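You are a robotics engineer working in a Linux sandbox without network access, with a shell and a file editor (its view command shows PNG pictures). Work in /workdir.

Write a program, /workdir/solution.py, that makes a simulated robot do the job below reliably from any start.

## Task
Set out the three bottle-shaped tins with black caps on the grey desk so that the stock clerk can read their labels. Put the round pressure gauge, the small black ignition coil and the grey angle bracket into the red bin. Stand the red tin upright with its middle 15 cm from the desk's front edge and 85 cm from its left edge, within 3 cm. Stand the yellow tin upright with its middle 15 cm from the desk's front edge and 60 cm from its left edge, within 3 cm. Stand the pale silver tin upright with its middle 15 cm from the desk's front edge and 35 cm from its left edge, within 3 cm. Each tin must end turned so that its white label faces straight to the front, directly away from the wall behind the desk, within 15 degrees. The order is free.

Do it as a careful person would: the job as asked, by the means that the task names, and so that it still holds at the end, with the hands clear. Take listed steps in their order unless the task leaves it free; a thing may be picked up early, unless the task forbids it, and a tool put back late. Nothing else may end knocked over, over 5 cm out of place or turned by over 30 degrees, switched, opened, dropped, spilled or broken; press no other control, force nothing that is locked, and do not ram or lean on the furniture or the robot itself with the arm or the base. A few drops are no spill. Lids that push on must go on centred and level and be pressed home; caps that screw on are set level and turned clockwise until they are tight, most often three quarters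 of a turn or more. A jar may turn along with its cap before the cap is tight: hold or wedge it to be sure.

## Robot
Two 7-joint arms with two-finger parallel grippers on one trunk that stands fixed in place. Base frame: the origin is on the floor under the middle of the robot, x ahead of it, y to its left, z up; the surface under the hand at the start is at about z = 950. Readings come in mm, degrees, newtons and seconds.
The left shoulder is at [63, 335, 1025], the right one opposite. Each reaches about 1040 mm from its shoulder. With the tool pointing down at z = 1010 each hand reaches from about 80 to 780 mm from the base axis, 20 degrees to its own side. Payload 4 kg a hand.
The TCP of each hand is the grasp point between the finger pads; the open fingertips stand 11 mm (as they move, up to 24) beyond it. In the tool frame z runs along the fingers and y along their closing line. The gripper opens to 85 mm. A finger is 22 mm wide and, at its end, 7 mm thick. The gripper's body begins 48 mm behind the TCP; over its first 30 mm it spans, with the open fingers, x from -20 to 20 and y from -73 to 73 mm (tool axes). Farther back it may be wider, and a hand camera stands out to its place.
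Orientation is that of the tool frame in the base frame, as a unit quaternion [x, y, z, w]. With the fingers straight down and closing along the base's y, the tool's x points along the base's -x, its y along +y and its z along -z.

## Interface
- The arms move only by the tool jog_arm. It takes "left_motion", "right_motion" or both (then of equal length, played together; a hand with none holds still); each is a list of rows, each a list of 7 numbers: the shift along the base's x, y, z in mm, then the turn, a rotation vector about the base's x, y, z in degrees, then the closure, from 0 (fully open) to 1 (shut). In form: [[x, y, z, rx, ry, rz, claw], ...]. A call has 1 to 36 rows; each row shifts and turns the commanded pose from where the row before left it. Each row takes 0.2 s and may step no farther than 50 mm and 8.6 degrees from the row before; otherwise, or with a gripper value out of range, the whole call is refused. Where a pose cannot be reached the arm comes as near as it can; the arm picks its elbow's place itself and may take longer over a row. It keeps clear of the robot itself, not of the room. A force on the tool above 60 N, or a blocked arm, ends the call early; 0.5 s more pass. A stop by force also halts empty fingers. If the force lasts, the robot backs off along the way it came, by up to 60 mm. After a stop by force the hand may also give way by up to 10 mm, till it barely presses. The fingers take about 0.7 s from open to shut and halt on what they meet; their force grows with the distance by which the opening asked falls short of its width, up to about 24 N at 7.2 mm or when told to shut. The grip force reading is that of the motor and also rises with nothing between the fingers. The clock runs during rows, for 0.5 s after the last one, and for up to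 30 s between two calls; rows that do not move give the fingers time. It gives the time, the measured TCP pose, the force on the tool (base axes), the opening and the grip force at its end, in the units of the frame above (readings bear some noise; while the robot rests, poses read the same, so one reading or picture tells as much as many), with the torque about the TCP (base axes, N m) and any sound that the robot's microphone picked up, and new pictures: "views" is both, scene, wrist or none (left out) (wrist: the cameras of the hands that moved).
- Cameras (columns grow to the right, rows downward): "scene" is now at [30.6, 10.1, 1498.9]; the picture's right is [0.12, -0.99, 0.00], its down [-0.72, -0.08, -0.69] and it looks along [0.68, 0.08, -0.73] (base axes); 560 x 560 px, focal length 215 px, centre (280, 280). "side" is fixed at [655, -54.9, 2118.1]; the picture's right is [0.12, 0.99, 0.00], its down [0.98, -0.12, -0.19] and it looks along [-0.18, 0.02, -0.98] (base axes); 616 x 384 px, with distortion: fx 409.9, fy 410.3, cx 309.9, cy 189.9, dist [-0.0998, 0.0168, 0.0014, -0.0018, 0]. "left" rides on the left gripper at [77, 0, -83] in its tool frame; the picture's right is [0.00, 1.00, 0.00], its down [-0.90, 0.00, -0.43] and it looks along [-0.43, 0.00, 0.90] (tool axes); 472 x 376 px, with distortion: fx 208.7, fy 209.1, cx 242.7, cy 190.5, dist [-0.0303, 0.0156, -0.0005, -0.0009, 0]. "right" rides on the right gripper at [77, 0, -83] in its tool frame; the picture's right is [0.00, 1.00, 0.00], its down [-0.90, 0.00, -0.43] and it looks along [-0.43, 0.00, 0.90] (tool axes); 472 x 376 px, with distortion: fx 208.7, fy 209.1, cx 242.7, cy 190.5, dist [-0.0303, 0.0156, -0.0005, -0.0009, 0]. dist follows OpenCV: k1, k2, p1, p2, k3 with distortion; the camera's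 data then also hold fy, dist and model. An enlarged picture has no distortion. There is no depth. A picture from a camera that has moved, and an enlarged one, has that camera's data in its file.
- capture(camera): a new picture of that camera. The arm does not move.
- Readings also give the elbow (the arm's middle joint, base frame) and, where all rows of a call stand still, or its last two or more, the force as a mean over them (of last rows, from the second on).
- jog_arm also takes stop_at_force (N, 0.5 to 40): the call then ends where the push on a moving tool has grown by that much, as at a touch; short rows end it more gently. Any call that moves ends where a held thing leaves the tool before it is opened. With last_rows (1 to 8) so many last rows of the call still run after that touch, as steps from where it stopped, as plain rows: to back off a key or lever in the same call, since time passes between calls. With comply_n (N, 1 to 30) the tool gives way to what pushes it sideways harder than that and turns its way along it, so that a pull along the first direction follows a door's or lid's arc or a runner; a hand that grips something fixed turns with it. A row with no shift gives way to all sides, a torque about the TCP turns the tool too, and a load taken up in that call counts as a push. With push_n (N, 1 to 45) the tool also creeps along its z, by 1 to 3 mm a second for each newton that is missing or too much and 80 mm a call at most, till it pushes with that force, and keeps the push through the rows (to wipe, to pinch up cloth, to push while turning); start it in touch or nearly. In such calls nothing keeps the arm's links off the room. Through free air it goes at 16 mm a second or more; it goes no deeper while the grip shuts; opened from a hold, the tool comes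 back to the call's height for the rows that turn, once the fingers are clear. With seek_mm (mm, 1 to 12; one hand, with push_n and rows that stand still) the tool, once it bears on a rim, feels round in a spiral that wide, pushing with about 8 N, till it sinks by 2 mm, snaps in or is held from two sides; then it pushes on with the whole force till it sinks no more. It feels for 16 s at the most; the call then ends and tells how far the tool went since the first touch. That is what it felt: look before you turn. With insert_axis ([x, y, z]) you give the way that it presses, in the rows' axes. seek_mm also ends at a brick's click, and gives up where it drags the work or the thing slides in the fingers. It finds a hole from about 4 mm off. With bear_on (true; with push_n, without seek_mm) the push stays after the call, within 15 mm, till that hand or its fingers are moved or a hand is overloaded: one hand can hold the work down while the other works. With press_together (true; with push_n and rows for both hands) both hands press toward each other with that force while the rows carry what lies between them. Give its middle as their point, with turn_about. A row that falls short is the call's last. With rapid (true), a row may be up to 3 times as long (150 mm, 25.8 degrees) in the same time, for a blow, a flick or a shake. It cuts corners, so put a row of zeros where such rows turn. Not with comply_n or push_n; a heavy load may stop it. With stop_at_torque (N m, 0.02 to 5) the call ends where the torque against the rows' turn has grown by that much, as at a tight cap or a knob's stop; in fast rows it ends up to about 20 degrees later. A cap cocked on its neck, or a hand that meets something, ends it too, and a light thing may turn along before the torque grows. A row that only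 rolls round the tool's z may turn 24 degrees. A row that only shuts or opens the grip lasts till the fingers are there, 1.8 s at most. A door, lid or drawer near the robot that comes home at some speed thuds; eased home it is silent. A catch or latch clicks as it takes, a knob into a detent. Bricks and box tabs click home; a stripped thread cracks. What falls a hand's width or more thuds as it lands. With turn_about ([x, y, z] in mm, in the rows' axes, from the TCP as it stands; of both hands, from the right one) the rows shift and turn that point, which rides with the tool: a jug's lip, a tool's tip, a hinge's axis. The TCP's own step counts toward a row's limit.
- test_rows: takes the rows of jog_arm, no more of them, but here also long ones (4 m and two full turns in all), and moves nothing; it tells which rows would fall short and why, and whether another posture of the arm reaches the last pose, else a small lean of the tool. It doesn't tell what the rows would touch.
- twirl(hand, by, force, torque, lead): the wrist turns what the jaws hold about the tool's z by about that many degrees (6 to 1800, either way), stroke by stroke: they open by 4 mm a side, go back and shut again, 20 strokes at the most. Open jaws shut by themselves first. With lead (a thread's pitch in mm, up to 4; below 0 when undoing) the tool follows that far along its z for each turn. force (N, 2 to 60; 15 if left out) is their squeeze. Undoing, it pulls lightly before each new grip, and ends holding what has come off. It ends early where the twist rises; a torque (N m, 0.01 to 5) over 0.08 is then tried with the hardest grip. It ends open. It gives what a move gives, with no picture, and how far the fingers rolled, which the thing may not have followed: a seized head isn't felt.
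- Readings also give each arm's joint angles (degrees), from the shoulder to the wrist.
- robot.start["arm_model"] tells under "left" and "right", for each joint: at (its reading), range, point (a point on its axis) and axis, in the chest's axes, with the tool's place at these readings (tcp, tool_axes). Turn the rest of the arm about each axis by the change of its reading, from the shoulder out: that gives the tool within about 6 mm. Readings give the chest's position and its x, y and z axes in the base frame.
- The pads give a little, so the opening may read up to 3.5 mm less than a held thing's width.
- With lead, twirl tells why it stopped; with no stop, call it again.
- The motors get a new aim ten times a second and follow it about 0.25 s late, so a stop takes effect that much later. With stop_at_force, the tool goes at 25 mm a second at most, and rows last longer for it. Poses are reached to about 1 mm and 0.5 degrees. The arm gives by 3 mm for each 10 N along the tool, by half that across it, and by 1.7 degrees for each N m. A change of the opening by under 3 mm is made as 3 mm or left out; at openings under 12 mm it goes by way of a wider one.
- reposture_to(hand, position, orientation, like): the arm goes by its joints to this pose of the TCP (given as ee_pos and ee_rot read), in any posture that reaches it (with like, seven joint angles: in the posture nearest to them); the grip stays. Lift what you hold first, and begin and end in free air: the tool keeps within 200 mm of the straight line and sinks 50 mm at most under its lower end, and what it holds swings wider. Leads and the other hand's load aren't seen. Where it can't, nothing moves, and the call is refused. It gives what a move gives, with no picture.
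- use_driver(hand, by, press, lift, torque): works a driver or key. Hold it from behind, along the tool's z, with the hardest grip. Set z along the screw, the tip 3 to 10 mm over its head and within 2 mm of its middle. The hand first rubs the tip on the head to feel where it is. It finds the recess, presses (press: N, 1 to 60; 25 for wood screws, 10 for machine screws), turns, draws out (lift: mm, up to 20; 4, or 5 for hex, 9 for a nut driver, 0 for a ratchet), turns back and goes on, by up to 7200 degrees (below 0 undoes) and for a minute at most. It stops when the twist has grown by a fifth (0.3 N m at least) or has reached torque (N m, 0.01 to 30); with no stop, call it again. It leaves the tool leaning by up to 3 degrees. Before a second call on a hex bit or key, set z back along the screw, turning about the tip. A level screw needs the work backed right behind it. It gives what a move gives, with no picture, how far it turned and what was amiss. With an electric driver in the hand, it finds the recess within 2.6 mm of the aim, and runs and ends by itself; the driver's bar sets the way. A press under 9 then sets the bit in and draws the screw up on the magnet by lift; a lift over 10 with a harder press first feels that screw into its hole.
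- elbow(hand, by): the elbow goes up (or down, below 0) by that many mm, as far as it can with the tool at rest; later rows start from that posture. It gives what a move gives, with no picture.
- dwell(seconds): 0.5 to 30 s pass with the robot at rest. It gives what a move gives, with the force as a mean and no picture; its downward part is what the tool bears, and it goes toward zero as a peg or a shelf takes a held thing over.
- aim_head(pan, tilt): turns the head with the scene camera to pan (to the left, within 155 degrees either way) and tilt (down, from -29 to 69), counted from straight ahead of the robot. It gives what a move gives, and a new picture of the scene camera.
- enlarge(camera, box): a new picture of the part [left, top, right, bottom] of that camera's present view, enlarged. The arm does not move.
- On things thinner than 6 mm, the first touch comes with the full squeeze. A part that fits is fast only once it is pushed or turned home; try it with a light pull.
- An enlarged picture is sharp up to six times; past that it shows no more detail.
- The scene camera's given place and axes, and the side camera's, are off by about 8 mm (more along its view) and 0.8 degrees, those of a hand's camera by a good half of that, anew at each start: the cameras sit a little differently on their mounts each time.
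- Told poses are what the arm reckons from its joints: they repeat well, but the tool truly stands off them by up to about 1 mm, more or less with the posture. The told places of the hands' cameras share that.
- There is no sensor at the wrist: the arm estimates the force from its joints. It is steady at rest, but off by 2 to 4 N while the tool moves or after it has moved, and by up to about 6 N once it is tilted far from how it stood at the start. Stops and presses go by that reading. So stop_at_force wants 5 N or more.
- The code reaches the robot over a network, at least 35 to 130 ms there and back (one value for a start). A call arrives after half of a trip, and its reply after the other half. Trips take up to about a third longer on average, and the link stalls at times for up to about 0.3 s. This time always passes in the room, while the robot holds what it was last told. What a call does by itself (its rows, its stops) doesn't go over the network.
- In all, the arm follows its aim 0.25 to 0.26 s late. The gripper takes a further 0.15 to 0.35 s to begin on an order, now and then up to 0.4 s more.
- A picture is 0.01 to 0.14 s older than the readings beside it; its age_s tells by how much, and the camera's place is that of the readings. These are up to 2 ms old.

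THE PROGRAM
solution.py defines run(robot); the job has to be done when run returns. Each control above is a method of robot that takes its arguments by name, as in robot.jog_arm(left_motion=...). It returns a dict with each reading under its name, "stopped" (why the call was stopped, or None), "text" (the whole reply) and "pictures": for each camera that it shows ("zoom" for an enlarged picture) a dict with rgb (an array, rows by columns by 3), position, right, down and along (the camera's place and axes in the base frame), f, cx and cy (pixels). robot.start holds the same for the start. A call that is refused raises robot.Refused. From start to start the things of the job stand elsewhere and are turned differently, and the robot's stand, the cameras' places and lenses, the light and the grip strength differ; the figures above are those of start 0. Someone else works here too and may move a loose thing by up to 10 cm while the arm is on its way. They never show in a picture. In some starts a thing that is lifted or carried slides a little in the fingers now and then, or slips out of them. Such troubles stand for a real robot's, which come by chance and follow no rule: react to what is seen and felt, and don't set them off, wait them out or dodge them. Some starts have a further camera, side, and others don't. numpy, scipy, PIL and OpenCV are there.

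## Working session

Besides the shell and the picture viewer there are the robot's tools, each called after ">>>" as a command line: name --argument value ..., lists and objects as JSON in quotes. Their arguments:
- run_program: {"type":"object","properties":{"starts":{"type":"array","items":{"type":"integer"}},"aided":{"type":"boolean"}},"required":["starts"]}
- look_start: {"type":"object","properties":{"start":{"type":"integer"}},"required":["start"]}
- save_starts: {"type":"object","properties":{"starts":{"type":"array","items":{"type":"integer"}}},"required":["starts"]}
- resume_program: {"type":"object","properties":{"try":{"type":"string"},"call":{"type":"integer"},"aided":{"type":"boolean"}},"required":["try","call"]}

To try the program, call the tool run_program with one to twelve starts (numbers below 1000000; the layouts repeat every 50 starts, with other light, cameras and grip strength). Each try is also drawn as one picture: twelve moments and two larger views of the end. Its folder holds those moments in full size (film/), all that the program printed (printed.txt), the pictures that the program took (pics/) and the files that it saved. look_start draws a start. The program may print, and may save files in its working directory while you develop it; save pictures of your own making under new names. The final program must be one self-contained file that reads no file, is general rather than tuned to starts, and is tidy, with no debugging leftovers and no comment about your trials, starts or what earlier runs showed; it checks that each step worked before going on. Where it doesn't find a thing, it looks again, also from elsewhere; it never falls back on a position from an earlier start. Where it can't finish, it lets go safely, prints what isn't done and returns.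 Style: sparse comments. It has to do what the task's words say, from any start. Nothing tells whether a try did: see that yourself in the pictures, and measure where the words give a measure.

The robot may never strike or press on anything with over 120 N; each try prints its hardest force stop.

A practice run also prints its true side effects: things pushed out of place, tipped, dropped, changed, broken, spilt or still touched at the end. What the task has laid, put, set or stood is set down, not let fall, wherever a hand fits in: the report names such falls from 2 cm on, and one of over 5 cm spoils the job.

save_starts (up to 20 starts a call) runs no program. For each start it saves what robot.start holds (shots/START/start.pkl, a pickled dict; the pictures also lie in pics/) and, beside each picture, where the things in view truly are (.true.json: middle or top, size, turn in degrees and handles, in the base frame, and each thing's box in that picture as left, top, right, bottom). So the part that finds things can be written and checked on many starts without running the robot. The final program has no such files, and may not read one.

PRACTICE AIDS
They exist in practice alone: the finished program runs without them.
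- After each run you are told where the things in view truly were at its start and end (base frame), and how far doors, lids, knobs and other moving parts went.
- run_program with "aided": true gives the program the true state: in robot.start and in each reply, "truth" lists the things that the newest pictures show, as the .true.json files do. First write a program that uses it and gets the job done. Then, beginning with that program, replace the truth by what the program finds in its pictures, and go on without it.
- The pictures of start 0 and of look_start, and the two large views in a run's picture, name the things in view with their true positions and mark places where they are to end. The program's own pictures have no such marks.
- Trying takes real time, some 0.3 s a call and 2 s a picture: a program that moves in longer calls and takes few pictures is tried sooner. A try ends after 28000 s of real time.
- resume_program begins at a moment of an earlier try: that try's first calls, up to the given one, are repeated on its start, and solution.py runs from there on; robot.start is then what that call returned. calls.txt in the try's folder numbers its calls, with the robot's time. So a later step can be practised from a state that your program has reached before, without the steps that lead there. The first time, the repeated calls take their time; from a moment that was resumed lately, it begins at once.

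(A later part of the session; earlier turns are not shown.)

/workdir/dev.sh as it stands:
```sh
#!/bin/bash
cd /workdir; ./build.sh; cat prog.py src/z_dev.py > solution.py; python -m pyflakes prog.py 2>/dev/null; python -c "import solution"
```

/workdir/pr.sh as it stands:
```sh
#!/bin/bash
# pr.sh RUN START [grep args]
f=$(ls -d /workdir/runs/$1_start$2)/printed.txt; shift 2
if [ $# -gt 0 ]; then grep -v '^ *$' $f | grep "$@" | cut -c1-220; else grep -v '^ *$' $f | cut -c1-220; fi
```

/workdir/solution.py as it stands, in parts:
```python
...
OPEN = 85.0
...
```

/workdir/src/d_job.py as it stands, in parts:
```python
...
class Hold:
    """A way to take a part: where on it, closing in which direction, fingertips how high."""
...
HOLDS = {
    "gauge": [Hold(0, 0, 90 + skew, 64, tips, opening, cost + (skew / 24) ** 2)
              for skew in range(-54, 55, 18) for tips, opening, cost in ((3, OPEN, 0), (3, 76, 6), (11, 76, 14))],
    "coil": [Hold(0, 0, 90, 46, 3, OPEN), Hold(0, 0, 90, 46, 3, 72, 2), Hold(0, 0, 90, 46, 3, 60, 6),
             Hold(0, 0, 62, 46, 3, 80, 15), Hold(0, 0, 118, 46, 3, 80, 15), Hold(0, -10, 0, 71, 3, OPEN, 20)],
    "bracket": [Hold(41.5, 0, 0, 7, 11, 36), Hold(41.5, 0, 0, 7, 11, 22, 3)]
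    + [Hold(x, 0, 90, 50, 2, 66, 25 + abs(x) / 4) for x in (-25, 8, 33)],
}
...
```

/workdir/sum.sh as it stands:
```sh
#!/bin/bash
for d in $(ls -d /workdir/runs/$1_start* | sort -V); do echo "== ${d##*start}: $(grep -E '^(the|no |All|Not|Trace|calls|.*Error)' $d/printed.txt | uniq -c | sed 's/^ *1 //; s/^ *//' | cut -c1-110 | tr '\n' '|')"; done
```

```bash
cd /workdir; ./pr.sh 014 3 | grep -A14 -m1 "HOLD gauge"; ./pr.sh 014 5 | grep -A40 -m1 "HOLD coil"
```

```text
HOLD gauge [Hold(x=0, y=0, closing=36, width=64, tips=3, opening=76, cost=11.0625)]
   #41 t128 right 15rows [ 353.6 -430.4 1199.6] op 76.3 j [-13   0   6  78   0 102  64]   
spot#42 gauge right True [0.85] [ 351.2 -426.3  950.   287.3] ERR [-3.6 -1.5  0.   4.3]
   #43 t130 right 5rows [ 350.6 -426.  1046.3] op 76.0 j [-13   0   6 106   0  73  73]   
spot#44 gauge right True [0.78] [ 352.8 -427.2  950.   285.8] ERR [-1.9 -2.3  0.   2.8]
   #45 t132 right 2rows [ 352.9 -427.1 1015.4] op 76.3 j [-12   2   6 110   0  68  71]   
   #46 t134 right 7rows g [ 353.  -427.4  971.7] op 76.3 j [-13   5   6 116  -1  59  72]   
spot#47 gauge right False [0.55, 0.52]
   #48 t137 right 4rows [ 354.1 -427.7  973.6] op 0.0 j [-13   5   6 116  -1  59  72]   
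the fingers missed the gauge
   #49 t139 right 4rows [ 354.1 -427.8  974. ] op 14.0 j [-13   5   6 115  -1  59  72]   
   #50 t140 right 3rows [ 353.2 -426.6 1012.2] op 14.0 j [-13   2   6 111   0  66  71]   
   #51 t142 right 6rows [ 352.5 -427.2 1199.3] op 14.0 j [-12   0   7  79   0 101  71]   
   #52 t144 right 4rows [ 352.6 -427.2 1199.2] op 85.1 j [-12   0   7  79   0 101  71]   
HOLD gauge [Hold(x=0, y=0, closing=36, width=64, tips=3, opening=76, cost=11.0625)]
HOLD coil [Hold(x=0, y=0, closing=118, width=46, tips=3, opening=80, cost=15)]
   #74 t197 right 33rows [ 433.4 -323.9 1201.1] op 80.3 j [ 19   9  24  68  -4 103 -78]   
spot#75 coil right True [0.76, 0.4] [ 433.3 -326.   950.    70.2] ERR [ 1.3  0.   0.  -0.8]
   #76 t199 right 5rows [ 433.3 -326.2 1050. ] op 80.3 j [ 23  10  26  96  -4  76 -77]   
spot#77 coil right True [0.78] [ 433.3 -326.9  950.    68.8] ERR [ 1.3 -0.9  0.  -2.2]
   #78 t201 right 2rows [ 433.1 -326.  1019.9] op 80.3 j [ 22  11  26 100  -5  70 -78]   
   #79 t203 right 7rows g [ 432.8 -326.8  974.9] op 80.3 j [ 21  14  26 106  -7  62 -76]   
spot#80 coil right True [0.74] [ 422.8 -323.   950.   248.1] ERR [ -9.2   3.    0.  177.1]
   #81 t206 right 4rows [ 432.9 -326.7  976.4] op 46.4 j [ 21  13  26 106  -7  62 -76]   
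slot coil [ 620.  -199.8  979.1 -103.6    0. ] crowd [3.5]
   #82 t210 right 15rows [ 619.9 -199.7 1049.1] op 46.4 j [ 23  39  24  51 -15  92 -94]   
spot#83 bin scene True [0.78] [ 622.2 -301.2  950.    90. ] ERR [2.2 1.8 0.  0. ]
   #84 t212 right 8rows g [ 620.7 -200.1 1035.7] op 46.1 j [ 23  39  24  54 -15  89 -94] row 4 (right hand): TOUCH  
   #85 t213 right 6rows g [ 620.4 -199.4 1033.9] op 46.1 j [ 24  39  24  55 -14  89 -94] row 2 (right hand): TOUCH  
   #86 t215 right 19rows g [ 620.9 -200.1 1032.4] op 46.1 j [ 23  39  24  55 -15  89 -94] row 4 (right hand): TOUCH  
   #87 t216 right 19rows g [ 620.9 -200.  1030.8] op 46.1 j [ 23  39  24  55 -14  89 -94] row 4 (right hand): TOUCH  
   #88 t217 right 4rows [ 620.  -200.1 1031.3] op 46.1 j [ 23  39  24  55 -14  88 -94]   
   #89 t221 right 16rows [ 433.7 -326.4 1102.7] op 46.1 j [ 22   8  25  88  -3  84 -80]   
the coil met something on its way down
   #90 t229 right 36rows g [ 433.4 -326.8  984. ] op 46.1 j [ 20  13  24 105  -6  63 -77]   
   #91 t230 right 4rows g [ 433.6 -326.3  980.4] op 46.1 j [ 20  13  24 106  -6  62 -77] row 3 (right hand): TOUCH  
   #92 t232 right 4rows [ 433.6 -326.3  980.4] op 60.3 j [ 20  13  24 106  -6  62 -77]   
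   #93 t233 right 3rows [ 433.  -326.7 1020.8] op 60.3 j [ 20  10  24 100  -5  70 -79]   
   #94 t235 right 6rows [ 433.3 -327.3 1198.8] op 60.3 j [ 19   9  24  70  -4 102 -80]   
   #95 t237 right 4rows [ 433.2 -327.2 1198.8] op 85.3 j [ 19   9  24  70  -4 102 -80]   
   #96 t241 right 15rows [ 592.7 -299.2 1200.6] op 85.3 j [  6  33  10  32  -6 112   3]   
spot#97 bin right True [0.78, 0.75] [ 622.2 -300.2  950.    90. ] ERR [2.2 2.8 0.  0. ]
spot#98 gauge right True [0.85, 0.43] [ 619.6 -299.9  954.   341. ] ERR [ 2.  -1.3  0.   3. ]
HOLD coil [Hold(x=0, y=0, closing=118, width=46, tips=3, opening=80, cost=15)]
   #99 t245 right 13rows [ 422.1 -323.7 1200.1] op 80.3 j [ 19   7  22  71  -3 102 -81]   
spot#100 coil right True [0.72] [ 433.7 -317.   950.    98.3] ERR [1.7 1.  0.  1.3]
the coil lies elsewhere now
   #101 t247 right 4rows [ 422.2 -323.5 1200.1] op 85.3 j [ 19   7  22  71  -3 102 -81]   
HOLD coil [Hold(x=0, y=0, closing=118, width=46, tips=3, opening=80, cost=15)]
   #102 t249 right 5rows [ 433.9 -317.2 1199.4] op 80.3 j [ 17   9  19  69  -3 103 -53]   
spot#103 coil right True [0.73] [ 433.7 -316.5  950.    96.8] ERR [ 1.7  1.5  0.  -0.2]
   #104 t251 right 5rows [ 433.6 -316.3 1050. ] op 80.3 j [ 17  10  18  96  -3  75 -53]   
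spot#105 coil right True [0.77] [ 434.2 -317.   950.    96. ] ERR [ 2.2  1.   0.  -1. ]
   #106 t252 right 2rows [ 434.4 -317.1 1020. ] op 80.3 j [ 19  11  21 100  -4  70 -53]   
   #107 t255 right 7rows g [ 433.5 -316.9  974. ] op 80.3 j [ 18  14  21 106  -5  62 -52]   
spot#108 coil right True [0.76] [ 434.8 -317.   950.    96. ] ERR [ 2.8  1.   0.  -1. ]
```

```bash
cd /workdir; python - <<'E'
p='src/d_job.py'; s=open(p).read()
a='''             Hold(0, 0, 62, 46, 3, 80, 15), Hold(0, 0, 118, 46, 3, 80, 15), Hold(0, -10, 0, 71, 3, OPEN, 20)],'''
assert a in s
s=s.replace(a,'''             Hold(0, -10, 0, 71, 3, OPEN, 20), Hold(0, 0, 65, 46, 3, 80, 55), Hold(0, 0, 115, 46, 3, 80, 55)],''')
a='''Hold(41.5, 0, 0, 7, 11, 22, 3)]
    + [Hold(x, 0, 90, 50, 2, 66, 25 + abs(x) / 4) for x in (-25, 8, 33)],'''
assert a in s
s=s.replace(a,'''Hold(41.5, 0, 0, 7, 11, 22, 3),
                Hold(10, 0, 90, 50, 2, 66, 25), Hold(30, 0, 90, 50, 2, 66, 28)],''')
open(p,'w').write(s)
E
cat devdrop.sh; ./devdrop.sh; cat >> solution.py <<'E'
HOLDS["coil"] = [HOLDS["coil"][3]]
E
python -c "import solution"
```

```text
#!/bin/bash
cd /workdir; ./dev.sh; cat drop_hook.py >> solution.py; python -c "import solution"
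```

>>> run_program --starts '[19,20,21,23,26,27]' --aided true

```text
start 19: the program ran to its end; ended at 405 s after 191 calls; force stops 0; side effects: stock bracket tipped; stock gauge tipped; stock coil was dropped, not set down; ignition coil was let fall 6 cm into its place; picture: runs/015_start19/film.png
truly, at the start (base frame, mm): pressure gauge middle [402.0, -205.0, 963.0], turned -138.0 degrees; parts bin middle [581.0, -330.0, 980.0], turned 0.0 degrees; ignition coil middle [349.0, -323.0, 966.0], turned 106.0 degrees; engine bracket middle [364.0, 195.0, 965.0], turned 72.0 degrees; empty petrol tin middle [506.0, -77.0, 1036.0], turned 171.0 degrees; grey desk top [650.0, -60.0, 950.0], turned -90.0 degrees; empty oil tin middle [517.0, 146.0, 1036.0], turned 15.0 degrees; sample tin middle [521.0, 301.0, 1036.0], turned 3.0 degrees; empty petrol tin cap middle [506.0, -77.0, 1116.0], turned 171.0 degrees; empty oil tin cap middle [517.0, 146.0, 1116.0], turned 15.0 degrees; sample tin cap middle [521.0, 301.0, 1116.0], turned 3.0 degrees; end cover middle [433.0, -483.0, 962.0], turned -114.0 degrees; silencer middle [796.0, -180.0, 977.0], turned -83.0 degrees; seal box middle [774.0, -9.0, 980.0], turned -104.0 degrees; seal box middle [782.0, -382.0, 980.0], turned -93.0 degrees
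truly, at the end (base frame, mm): pressure gauge middle [557.0, -336.0, 967.0], turned 113.0 degrees; parts bin middle [556.0, -327.0, 980.0], turned 1.0 degrees; ignition coil middle [561.0, -268.0, 972.0], turned 109.0 degrees; engine bracket middle [524.0, -426.0, 999.0], turned -20.0 degrees; empty petrol tin middle [506.0, -77.0, 1036.0], turned 171.0 degrees; grey desk top [650.0, -60.0, 950.0], turned -90.0 degrees; empty oil tin middle [517.0, 146.0, 1036.0], turned 15.0 degrees; sample tin middle [521.0, 301.0, 1036.0], turned 3.0 degrees; end cover middle [425.0, -484.0, 962.0], turned -114.0 degrees; sample tin cap middle [521.0, 301.0, 1116.0], turned 3.0 degrees; seal box middle [362.0, -645.0, 980.0], turned -71.0 degrees; empty oil tin cap middle [517.0, 146.0, 1116.0], turned 15.0 degrees; pliers middle [568.0, -677.0, 958.0], turned -91.0 degrees; rucksack middle [714.0, 548.0, 1169.0], turned -80.0 degrees; empty petrol tin cap middle [506.0, -77.0, 1116.0], turned 171.0 degrees

start 20: the program ran to its end; ended at 589 s after 308 calls; force stops 0; side effects: stock bracket tipped; stock gauge tipped; stock bracket was dropped, not set down; engine bracket was let fall 7 cm into its place; picture: runs/015_start20/film.png
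truly, at the start (base frame, mm): pressure gauge middle [479.0, -94.0, 963.0], turned -45.0 degrees; parts bin middle [698.0, -284.0, 980.0], turned 3.0 degrees; ignition coil middle [469.0, -304.0, 966.0], turned 148.0 degrees; engine bracket middle [487.0, 24.0, 965.0], turned 81.0 degrees; empty petrol tin middle [613.0, -39.0, 1036.0], turned -25.0 degrees; grey desk top [700.0, -110.0, 950.0], turned -90.0 degrees; empty oil tin middle [603.0, 109.0, 1036.0], turned -151.0 degrees; sample tin middle [660.0, 292.0, 1036.0], turned -159.0 degrees; empty oil tin cap middle [603.0, 109.0, 1116.0], turned -151.0 degrees; empty petrol tin cap middle [613.0, -39.0, 1116.0], turned -25.0 degrees; end cover middle [522.0, -488.0, 962.0], turned -114.0 degrees; sample tin cap middle [660.0, 292.0, 1116.0], turned -159.0 degrees
truly, at the end (base frame, mm): pressure gauge middle [691.0, -284.0, 967.0], turned 122.0 degrees; parts bin middle [698.0, -284.0, 980.0], turned 3.0 degrees; ignition coil middle [687.0, -201.0, 977.0], turned 36.0 degrees; engine bracket middle [554.0, -184.0, 955.0], turned -49.0 degrees; empty petrol tin middle [613.0, -39.0, 1036.0], turned -25.0 degrees; grey desk top [700.0, -110.0, 950.0], turned -90.0 degrees; empty oil tin middle [603.0, 109.0, 1036.0], turned -151.0 degrees; sample tin middle [660.0, 292.0, 1036.0], turned -159.0 degrees; end cover middle [522.0, -488.0, 962.0], turned -114.0 degrees; seal box middle [451.0, -650.0, 980.0], turned -71.0 degrees; sample tin cap middle [660.0, 292.0, 1116.0], turned -159.0 degrees; pliers middle [657.0, -682.0, 958.0], turned -91.0 degrees

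start 21: the program ran to its end; ended at 384 s after 189 calls; force stops 0; side effects: stock gauge tipped; picture: runs/015_start21/film.png
truly, at the start (base frame, mm): pressure gauge middle [387.0, -113.0, 963.0], turned -51.0 degrees; parts bin middle [583.0, -330.0, 980.0], turned 0.0 degrees; ignition coil middle [341.0, -340.0, 966.0], turned -25.0 degrees; engine bracket middle [417.0, 21.0, 965.0], turned -147.0 degrees; empty petrol tin middle [556.0, -17.0, 1036.0], turned 54.0 degrees; grey desk top [650.0, -60.0, 950.0], turned -90.0 degrees; empty oil tin middle [531.0, 147.0, 1036.0], turned 1.0 degrees; sample tin middle [523.0, 294.0, 1036.0], turned 71.0 degrees; empty oil tin cap middle [531.0, 147.0, 1116.0], turned 1.0 degrees; empty petrol tin cap middle [556.0, -17.0, 1116.0], turned 54.0 degrees; sample tin cap middle [523.0, 294.0, 1116.0], turned 71.0 degrees; end cover middle [435.0, -483.0, 962.0], turned -114.0 degrees; pump body middle [771.0, 215.0, 1035.0], turned -97.0 degrees
truly, at the end (base frame, mm): pressure gauge middle [601.0, -337.0, 967.0], turned -119.0 degrees; parts bin middle [585.0, -331.0, 980.0], turned -1.0 degrees; ignition coil middle [585.0, -238.0, 970.0], turned -89.0 degrees; engine bracket middle [596.0, -422.0, 969.0], turned 151.0 degrees; empty petrol tin middle [556.0, -17.0, 1036.0], turned 54.0 degrees; grey desk top [650.0, -60.0, 950.0], turned -90.0 degrees; empty oil tin middle [531.0, 147.0, 1036.0], turned 1.0 degrees; sample tin middle [523.0, 294.0, 1036.0], turned 71.0 degrees; end cover middle [435.0, -483.0, 962.0], turned -114.0 degrees; sample tin cap middle [523.0, 294.0, 1116.0], turned 71.0 degrees; seal box middle [364.0, -645.0, 980.0], turned -71.0 degrees; empty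 oil tin cap middle [531.0, 147.0, 1116.0], turned 1.0 degrees; pliers middle [570.0, -677.0, 958.0], turned -91.0 degrees; rucksack middle [716.0, 548.0, 1169.0], turned -80.0 degrees

start 23: the program ran to its end; ended at 413 s after 199 calls; force stops 0; side effects: stock bracket tipped; stock gauge tipped; picture: runs/015_start23/film.png
truly, at the start (base frame, mm): pressure gauge middle [435.0, -311.0, 963.0], turned -128.0 degrees; parts bin middle [620.0, -334.0, 980.0], turned 0.0 degrees; ignition coil middle [392.0, -107.0, 966.0], turned -162.0 degrees; engine bracket middle [346.0, 211.0, 965.0], turned 137.0 degrees; empty petrol tin middle [593.0, -90.0, 1036.0], turned -148.0 degrees; empty oil tin middle [548.0, 89.0, 1036.0], turned 156.0 degrees; sample tin middle [602.0, 294.0, 1036.0], turned -145.0 degrees; empty oil tin cap middle [548.0, 89.0, 1116.0], turned 156.0 degrees; empty petrol tin cap middle [593.0, -90.0, 1116.0], turned -148.0 degrees; sample tin cap middle [602.0, 294.0, 1116.0], turned -145.0 degrees; end cover middle [472.0, -487.0, 962.0], turned -114.0 degrees; seal box middle [401.0, -648.0, 980.0], turned -71.0 degrees
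truly, at the end (base frame, mm): pressure gauge middle [637.0, -324.0, 967.0], turned -58.0 degrees; parts bin middle [620.0, -334.0, 980.0], turned 0.0 degrees; ignition coil middle [625.0, -239.0, 970.0], turned -1.0 degrees; engine bracket middle [610.0, -418.0, 999.0], turned 152.0 degrees; empty petrol tin middle [593.0, -90.0, 1036.0], turned -148.0 degrees; empty oil tin middle [548.0, 89.0, 1036.0], turned 156.0 degrees; sample tin middle [602.0, 294.0, 1036.0], turned -145.0 degrees; end cover middle [472.0, -487.0, 962.0], turned -114.0 degrees; seal box middle [401.0, -648.0, 980.0], turned -71.0 degrees; sample tin cap middle [602.0, 294.0, 1116.0], turned -145.0 degrees; pliers middle [607.0, -681.0, 958.0], turned -91.0 degrees; empty oil tin cap middle [548.0, 89.0, 1116.0], turned 156.0 degrees; rucksack middle [753.0, 544.0, 1169.0], turned -80.0 degrees

start 26: the program ran to its end; ended at 397 s after 200 calls; force stops 0; side effects: none; picture: runs/015_start26/film.png
truly, at the start (base frame, mm): pressure gauge middle [394.0, -167.0, 963.0], turned -76.0 degrees; parts bin middle [620.0, -350.0, 980.0], turned 0.0 degrees; ignition coil middle [467.0, -349.0, 966.0], turned 132.0 degrees; engine bracket middle [381.0, -30.0, 965.0], turned 140.0 degrees; empty petrol tin middle [645.0, -80.0, 1036.0], turned 53.0 degrees; grey desk top [650.0, -110.0, 950.0], turned -90.0 degrees; empty oil tin middle [590.0, 91.0, 1036.0], turned -109.0 degrees; sample tin middle [610.0, 255.0, 1036.0], turned 19.0 degrees; empty oil tin cap middle [590.0, 91.0, 1116.0], turned -109.0 degrees; sample tin cap middle [610.0, 255.0, 1116.0], turned 19.0 degrees; empty petrol tin cap middle [645.0, -80.0, 1116.0], turned 53.0 degrees; end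 cover middle [472.0, -503.0, 962.0], turned -114.0 degrees
truly, at the end (base frame, mm): pressure gauge middle [613.0, -338.0, 967.0], turned -117.0 degrees; parts bin middle [622.0, -350.0, 980.0], turned -1.0 degrees; ignition coil middle [623.0, -252.0, 977.0], turned 31.0 degrees; engine bracket middle [643.0, -462.0, 986.0], turned 116.0 degrees; empty petrol tin middle [645.0, -80.0, 1036.0], turned 53.0 degrees; empty oil tin middle [590.0, 91.0, 1036.0], turned -109.0 degrees; sample tin middle [610.0, 255.0, 1036.0], turned 19.0 degrees; end cover middle [472.0, -503.0, 962.0], turned -114.0 degrees; seal box middle [401.0, -665.0, 980.0], turned -71.0 degrees; sample tin cap middle [610.0, 255.0, 1116.0], turned 19.0 degrees; pliers middle [607.0, -697.0, 958.0], turned -91.0 degrees; rucksack middle [753.0, 528.0, 1169.0], turned -80.0 degrees

start 27: the program ran to its end; ended at 462 s after 247 calls; force stops 0; side effects: stock gauge tipped; ignition coil was let fall 4 cm into its place; picture: runs/015_start27/film.png
truly, at the start (base frame, mm): pressure gauge middle [433.0, -179.0, 963.0], turned -119.0 degrees; parts bin middle [620.0, -348.0, 980.0], turned 0.0 degrees; ignition coil middle [455.0, -387.0, 966.0], turned 179.0 degrees; engine bracket middle [349.0, 16.0, 965.0], turned 104.0 degrees; empty petrol tin middle [603.0, -122.0, 1036.0], turned -115.0 degrees; grey desk top [650.0, -110.0, 950.0], turned -90.0 degrees; empty oil tin middle [616.0, 48.0, 1036.0], turned 124.0 degrees; sample tin middle [630.0, 285.0, 1036.0], turned 8.0 degrees; end cover middle [472.0, -501.0, 962.0], turned -114.0 degrees; empty oil tin cap middle [616.0, 48.0, 1116.0], turned 124.0 degrees; empty petrol tin cap middle [603.0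, -122.0, 1116.0], turned -115.0 degrees; sample tin cap middle [630.0, 285.0, 1116.0], turned 8.0 degrees; seal box middle [401.0, -663.0, 980.0], turned -71.0 degrees; seal box middle [821.0, -401.0, 980.0], turned -93.0 degrees; pliers middle [607.0, -695.0, 958.0], turned -91.0 degrees
truly, at the end (base frame, mm): pressure gauge middle [611.0, -344.0, 967.0], turned 60.0 degrees; parts bin middle [621.0, -348.0, 980.0], turned 0.0 degrees; ignition coil middle [573.0, -306.0, 991.0], turned 70.0 degrees; engine bracket middle [621.0, -443.0, 969.0], turned -90.0 degrees; empty petrol tin middle [603.0, -122.0, 1036.0], turned -115.0 degrees; grey desk top [650.0, -110.0, 950.0], turned -90.0 degrees; empty oil tin middle [616.0, 48.0, 1036.0], turned 124.0 degrees; sample tin middle [630.0, 285.0, 1036.0], turned 8.0 degrees; end cover middle [472.0, -501.0, 962.0], turned -114.0 degrees; seal box middle [401.0, -663.0, 980.0], turned -71.0 degrees; sample tin cap middle [630.0, 285.0, 1116.0], turned 8.0 degrees; pliers middle [607.0, -695.0, 958.0], turned -91.0 degrees; rucksack middle [753.0, 530.0, 1169.0], turned -80.0 degrees
```

```bash
cd /workdir; ./sum.sh 015; for s in 19 20 21 23 26 27; do echo == $s; ./pr.sh 015 $s -E "left the|^the|TUMB"| cut -c1-170 | uniq -c; done
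```

```text
== 19: the gauge lies elsewhere now|the gauge DROPPED 8|the coil DROPPED 0|the bracket DROPPED 8|All done.|calls 191 time 404.9 cpu 74|
== 20: the gauge DROPPED 14|the fingers missed the gauge|the gauge lies elsewhere now|the coil DROPPED 14|the coil slipped out of the fingers|the bracket DROPPED 14|11 the fingers met something over the bracket|Not done: bracket|calls 308 time 589.1 cpu 89|
== 21: the gauge DROPPED 20|the coil lies elsewhere now|the coil DROPPED 14|the bracket DROPPED 14|All done.|calls 189 time 383.6 cpu 76|
== 23: the fingers missed the gauge|the gauge lies elsewhere now|the gauge DROPPED 14|the coil slipped out of the fingers|the bracket DROPPED 8|All done.|calls 199 time 413.0 cpu 77|
== 26: the gauge slipped out of the fingers|the gauge lies elsewhere now|the coil DROPPED 0|the bracket DROPPED 20|All done.|calls 200 time 397.4 cpu 76|
== 27: the gauge DROPPED 20|the coil DROPPED 0|8 the fingers met something over the coil|the bracket DROPPED 14|the bracket slipped out of the fingers|the coil lies elsewhere now|All done.|calls 247 time 462.1 cpu 86|
== 19
      1 the gauge lies elsewhere now
      1 the gauge DROPPED 8
      1 the coil DROPPED 0
      1 TUMBLED coil True [ 581.7 -271.7  950.    90. ] 606 992.0 true [583.0, -271.0, 972.0] [951.0, 993.0]
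      1 the bracket DROPPED 8
      1 TUMBLED bracket True [ 534.8 -304.4 1010.   177.3] 625 1044.0 true [525.0, -305.0, 1012.0] [962.0, 1062.0]
== 20
      1 the gauge DROPPED 14
      1 the fingers missed the gauge
      1 the gauge lies elsewhere now
      1 the coil DROPPED 14
      1 TUMBLED coil True [ 594.  -243.5  950.    95.4] 238 1024.0 true [596.0, -248.0, 978.0] [935.0, 1021.0]
      1    #134 t301 right 23rows [ 596.4 -243.4 1059.8] op 0.0 j [  8  33  -2  58   0  89 -10] row 3 (right hand): the held thing left the tool  
      1 the coil slipped out of the fingers
      1 TUMBLED coil True [ 591.  -203.   950.    93.6] 492 1012.0 true [585.0, -205.0, 973.0] [950.0, 996.0]
      1 the bracket DROPPED 14
     11 the fingers met something over the bracket
== 21
      1 the gauge DROPPED 20
      1 the coil lies elsewhere now
      1 the coil DROPPED 14
      1 TUMBLED coil True [ 403.6 -300.2  950.    14. ] 777 982.0 true [405.0, -302.0, 966.0] [950.0, 982.0]
      1 the bracket DROPPED 14
== 23
      1 the fingers missed the gauge
      1 the gauge lies elsewhere now
      1 the gauge DROPPED 14
      1    #109 t247 right 27rows [ 399.8 -139.3 1007. ] op 15.1 j [25 14 -5 98  1 68 73] row 6 (right hand): the held thing left the tool  
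      1 the coil slipped out of the fingers
      1 the bracket DROPPED 8
      1 TUMBLED bracket True [ 520.7 -218.3 1010.   142.6] 286 1040.0 true [508.0, -223.0, 995.0] [950.0, 1040.0]
== 26
      1    #48 t138 right 15rows [ 423.7 -183.7 1009.2] op 42.5 j [ 21  14  -1  98   0  68 -15] row 5 (right hand): the held thing left the tool  
      1 the gauge slipped out of the fingers
      1 the gauge lies elsewhere now
      1 the coil DROPPED 0
      1 TUMBLED coil True [ 514.4 -279.3  950.    90. ] 698 1012.0 true [514.0, -279.0, 973.0] [950.0, 996.0]
      1 the bracket DROPPED 20
      1 TUMBLED bracket True [ 506.2 -224.4  950.    90. ] 866 982.0 true [516.0, -226.0, 996.0] [950.0, 1042.0]
== 27
      1 the gauge DROPPED 20
      1 the coil DROPPED 0
      8 the fingers met something over the coil
      1 the bracket DROPPED 14
      1    #202 t384 right 29rows [ 499.  -339.3 1049.1] op 36.4 j [ 1 18  4 84 -1 78 25] row 6 (right hand): the held thing left the tool  
      1 the bracket slipped out of the fingers
      1 the coil lies elsewhere now
```

```bash
cd /workdir; ./pr.sh 015 20 | grep -A50 "bracket DROPPED" | cut -c1-150;  ./pr.sh 015 27 | grep -A22 "coil DROPPED" | cut -c1-150; ./pr.sh 015 23 | grep -B8 -A8 "left the tool" | cut -c1-150
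```

```text
the bracket DROPPED 14
   #196 t419 right 4rows [ 567.5 -265.9 1199.1] op 85.3 j [ 12  31  15  36  -9 112   5]   
spot#197 bracket right True [0.82, 0.65] [ 548.5 -180.7  950.   310.1] ERR [-3.5  3.3 21.  -0.9]
   #198 t422 right 6rows [ 575.1 -212.3 1200.8] op 22.1 j [ 16  32   9  33  -5 112  30]   
spot#199 bracket right True [0.82] [ 547.8 -183.2  950.   306.8] ERR [-4.2  0.8 21.  -4.2]
   #200 t424 right 5rows [ 572.8 -217.2 1061.1] op 22.1 j [18 30 11 64 -6 87 28]   
spot#201 bracket right True [0.73] [ 545.1 -183.2  950.   302.5] ERR [-6.9  0.8 21.  -8.5]
   #202 t425 right 2rows [ 567.6 -218.  1030.2] op 22.1 j [19 30 12 70 -6 81 24]   
   #203 t428 right 7rows g [ 567.2 -217.9 1000.5] op 22.1 j [19 31 11 74 -6 76 24] row 6 (right hand): TOUCH  
   #204 t429 right 3rows g [ 567.2 -218.1 1000.5] op 22.1 j [19 31 11 74 -6 76 24] row 2 (right hand): TOUCH  
the fingers met something over the bracket
   #205 t430 right 3rows [ 567.4 -217.7 1040.2] op 22.1 j [19 30 11 68 -6 83 24]   
   #206 t432 right 5rows [ 567.1 -218.3 1199.8] op 22.1 j [ 16  32  11  35  -6 112  23]   
   #207 t434 right 4rows [ 567.1 -218.2 1199.8] op 84.8 j [ 16  32  11  35  -6 112  23]   
   #208 t435 right 2rows [ 567.9 -218.2 1200.1] op 22.1 j [ 16  32  11  34  -7 112  23]   
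spot#209 bracket right True [0.83, 0.66] [ 548.4 -182.7  950.   308.5] ERR [-4.6  1.3 21.  -2.5]
   #210 t437 right 5rows [ 573.3 -214.5 1060. ] op 22.1 j [17 30  8 63 -4 87 29]   
spot#211 bracket right True [0.74] [ 545.6 -183.5  950.   302.5] ERR [-7.4  0.5 21.  -8.5]
   #212 t438 right 2rows [ 568.2 -218.8 1031.4] op 22.1 j [19 30 12 70 -6 81 25]   
   #213 t440 right 7rows g [ 568.3 -219.  1001.1] op 22.1 j [18 31 11 74 -6 76 25] row 6 (right hand): TOUCH  
   #214 t442 right 3rows g [ 568.3 -219.  1001.3] op 22.1 j [19 31 11 74 -6 76 25] row 2 (right hand): TOUCH  
the fingers met something over the bracket
   #215 t443 right 3rows [ 568.4 -218.7 1040.9] op 22.1 j [19 30 11 68 -5 83 24]   
   #216 t444 right 5rows [ 568.1 -219.4 1199.4] op 22.1 j [ 16  32  11  34  -6 112  23]   
   #217 t446 right 4rows [ 568.1 -219.3 1199.4] op 85.3 j [ 16  32  11  34  -6 112  23]   
   #218 t450 right 14rows [ 551.3 -192.1 1199.3] op 66.0 j [ 25  31  25  37 -14 112 -66]   
spot#219 bracket right True [0.85, 0.63] [ 550.4 -180.8  950.   310.1] ERR [-2.6  3.2 21.  -0.9]
   #220 t452 right 5rows [ 557.  -188.5 1047.8] op 66.0 j [ 30  30  25  68 -12  85 -56]   
spot#221 bracket right True [0.73] [ 549.9 -180.8  950.   310.1] ERR [-3.1  3.2 21.  -0.9]
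   #222 t453 right 2rows [ 556.  -188.7 1018.7] op 66.0 j [ 30  30  25  73 -12  80 -56]   
   #223 t456 right 7rows g [ 557.2 -187.8  981.3] op 66.0 j [ 30  32  24  78 -13  73 -55] row 7 (right hand): TOUCH  
the fingers met something over the bracket
   #224 t457 right 3rows [ 556.3 -188.6 1021. ] op 66.0 j [ 30  30  24  72 -12  80 -56]   
   #225 t459 right 6rows [ 556.2 -188.  1200.8] op 66.0 j [ 24  32  24  35 -14 114 -59]   
   #226 t461 right 4rows [ 556.9 -188.3 1199.7] op 85.3 j [ 24  32  24  35 -14 113 -59]   
   #227 t464 right 14rows [ 576.9 -212.4 1200.2] op 22.1 j [ 15  33   8  32  -5 112  29]   
spot#228 bracket right True [0.82] [ 548.  -183.3  950.   306.8] ERR [-5.   0.7 21.  -4.2]
   #229 t466 right 5rows [ 572.4 -216.9 1060.8] op 22.1 j [18 30 10 64 -5 86 28]   
spot#230 bracket right True [0.74] [ 545.3 -183.3  950.   302.5] ERR [-7.7  0.7 21.  -8.5]
   #231 t468 right 2rows [ 568.4 -217.7 1030.1] op 22.1 j [18 30 11 70 -5 81 24]   
   #232 t470 right 7rows g [ 567.3 -218.1 1000.5] op 22.4 j [18 31 10 73 -6 77 24] row 6 (right hand): TOUCH  
   #233 t471 right 3rows g [ 567.3 -218.2 1000.5] op 22.4 j [18 31 10 74 -5 76 24] row 2 (right hand): TOUCH  
the fingers met something over the bracket
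   #234 t472 right 3rows [ 567.  -218.  1040.1] op 22.1 j [18 29 10 68 -5 82 24]   
   #235 t474 right 5rows [ 567.4 -218.5 1200.7] op 22.1 j [ 16  32  10  34  -6 112  22]   
   #236 t476 right 4rows [ 567.5 -218.5 1200.3] op 85.3 j [ 16  32  10  34  -6 112  22]   
   #237 t479 right 14rows [ 551.3 -191.5 1200.5] op 66.3 j [ 25  31  25  36 -13 113 -66]   
spot#238 bracket right True [0.85, 0.62] [ 550.6 -181.3  950.   310.1] ERR [-2.4  3.7 21.  -0.9]
   #239 t481 right 5rows [ 556.3 -189.2 1047.5] op 66.3 j [ 29  30  24  68 -12  85 -57]   
spot#240 bracket right True [0.74] [ 550.1 -181.3  950.   310.1] ERR [-2.9  3.7 21.  -0.9]
   #241 t483 right 2rows [ 556.5 -189.2 1017.8] op 66.3 j [ 30  30  24  72 -12  80 -56]   
the coil DROPPED 0
   #96 t234 right 14rows [ 514.7 -309.4 1200.3] op 85.3 j [  2  22  -2  51   1 107   0]   
spot#97 coil right True [0.69, 0.51] [ 545.9 -294.4  950.   261. ] ERR [-22.1  15.6  -4.   92. ]
   #98 t236 right 3rows [ 535.7 -292.3 1199.9] op 85.3 j [  4  26   0  45   0 110 -13]   
spot#99 coil right True [0.68] [ 542.4 -294.9  950.   264. ] ERR [-25.6  15.1  -4.   95. ]
   #100 t238 right 5rows [ 532.2 -294.2 1044.6] op 85.3 j [  4  23  -1  78   0  79 -11]   
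spot#101 coil right False [0.55, 0.55]
   #102 t241 right 2rows [ 533.  -291.4 1018.9] op 86.4 j [  3  24  -1  81   0  75 -10]   
   #103 t242 right 8rows g [ 532.6 -292.7 1019.3] op 86.0 j [  3  24  -1  81   0  75 -10] row 2 (right hand): TOUCH  
   #104 t244 right 8rows g [ 533.2 -292.3 1020. ] op 86.0 j [  4  24  -1  81   1  75 -11] row 2 (right hand): TOUCH  
the fingers met something over the coil
   #105 t245 right 3rows [ 532.7 -294.  1058.6] op 85.3 j [  4  23  -1  75   1  82 -11]   
   #106 t246 right 5rows [ 532.8 -293.6 1200.2] op 85.3 j [  4  25   0  46   0 109 -10]   
   #107 t247 right 2rows [ 532.9 -293.6 1199.9] op 85.3 j [  4  25   0  46   0 109 -11]   
spot#108 coil right True [0.68] [ 542.9 -294.9  950.   261. ] ERR [-25.1  15.1  -4.   92. ]
   #109 t250 right 5rows [ 532.6 -293.7 1043.8] op 85.3 j [  4  23   0  78   0  79 -13]   
spot#110 coil right False [0.55, 0.55]
   #111 t253 right 2rows [ 532.8 -291.6 1019.1] op 86.0 j [  4  24   0  81  -1  75 -12]   
   #112 t254 right 8rows g [ 533.1 -289.3 1018.5] op 86.0 j [  4  23   0  82  -1  74 -13] row 2 (right hand): TOUCH  
   #113 t255 right 8rows g [ 533.3 -288.8 1018.5] op 86.0 j [  4  23   0  82   0  74 -13] row 2 (right hand): TOUCH  
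the fingers met something over the coil
   #114 t256 right 3rows [ 533.6 -289.8 1058. ] op 85.3 j [  5  22   0  76   1  81 -14]   
   #115 t258 right 5rows [ 532.7 -288.9 1199.7] op 85.3 j [  5  24   0  47   0 108 -13]   
   #103 t238 right 5rows [ 388.7  -95.1 1043.8] op 85.3 j [31 14 -6 91  2 75 71]   
spot#104 coil right True [0.8] [ 392.  -103.5  950.   199.2] ERR [-0.   3.5  0.   1.2]
   #105 t240 right 2rows [ 389.   -94.7 1014. ] op 85.3 j [30 16 -6 94  2 70 72]   
   #106 t242 right 7rows g [389.1 -93.7 968.4] op 85.3 j [ 30  18  -7 100   2  62  71]   
spot#107 coil right True [0.75] [ 392.  -103.1  950.   198.2] ERR [-0.   3.9  0.   0.2]
   #108 t245 right 4rows [389.3 -93.5 968.9] op 72.4 j [ 30  18  -7 100   2  62  71]   
slot coil [ 623.9 -252.6  972.4  -98.3    0. ] crowd [13.7]
route [ 408.  -173.1 1044.4   72.9    0. ] [ 623.9 -252.6 1044.4  -98.3    0. ]
   #109 t247 right 27rows [ 399.8 -139.3 1007. ] op 15.1 j [25 14 -5 98  1 68 73] row 6 (right hand): the held thing left the tool  
   #110 t249 right 4rows [ 399.9 -139.3 1007.1] op 0.0 j [25 14 -5 98  1 68 73]   
the coil slipped out of the fingers
   #111 t250 right 4rows [ 399.9 -139.3 1007. ] op 14.0 j [25 14 -5 98  1 68 73]   
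   #112 t252 right 3rows [ 399.7 -139.4 1047.2] op 14.0 j [25 12 -5 93  1 75 73]   
   #113 t253 right 5rows [ 399.1 -139.3 1199.7] op 14.0 j [ 25  12  -5  65   1 103  73]   
   #114 t255 right 4rows [ 399.2 -139.3 1199.6] op 85.3 j [ 25  12  -5  65   1 103  73]   
   #115 t258 right 11rows [ 370.7 -139.2 1199.6] op 85.3 j [ 32   8   1  70   0 102   1]   
spot#116 coil right True [0.77, 0.66] [ 394.9 -107.4  950.   203.3] ERR [0.9 2.6 0.  1.3]
```

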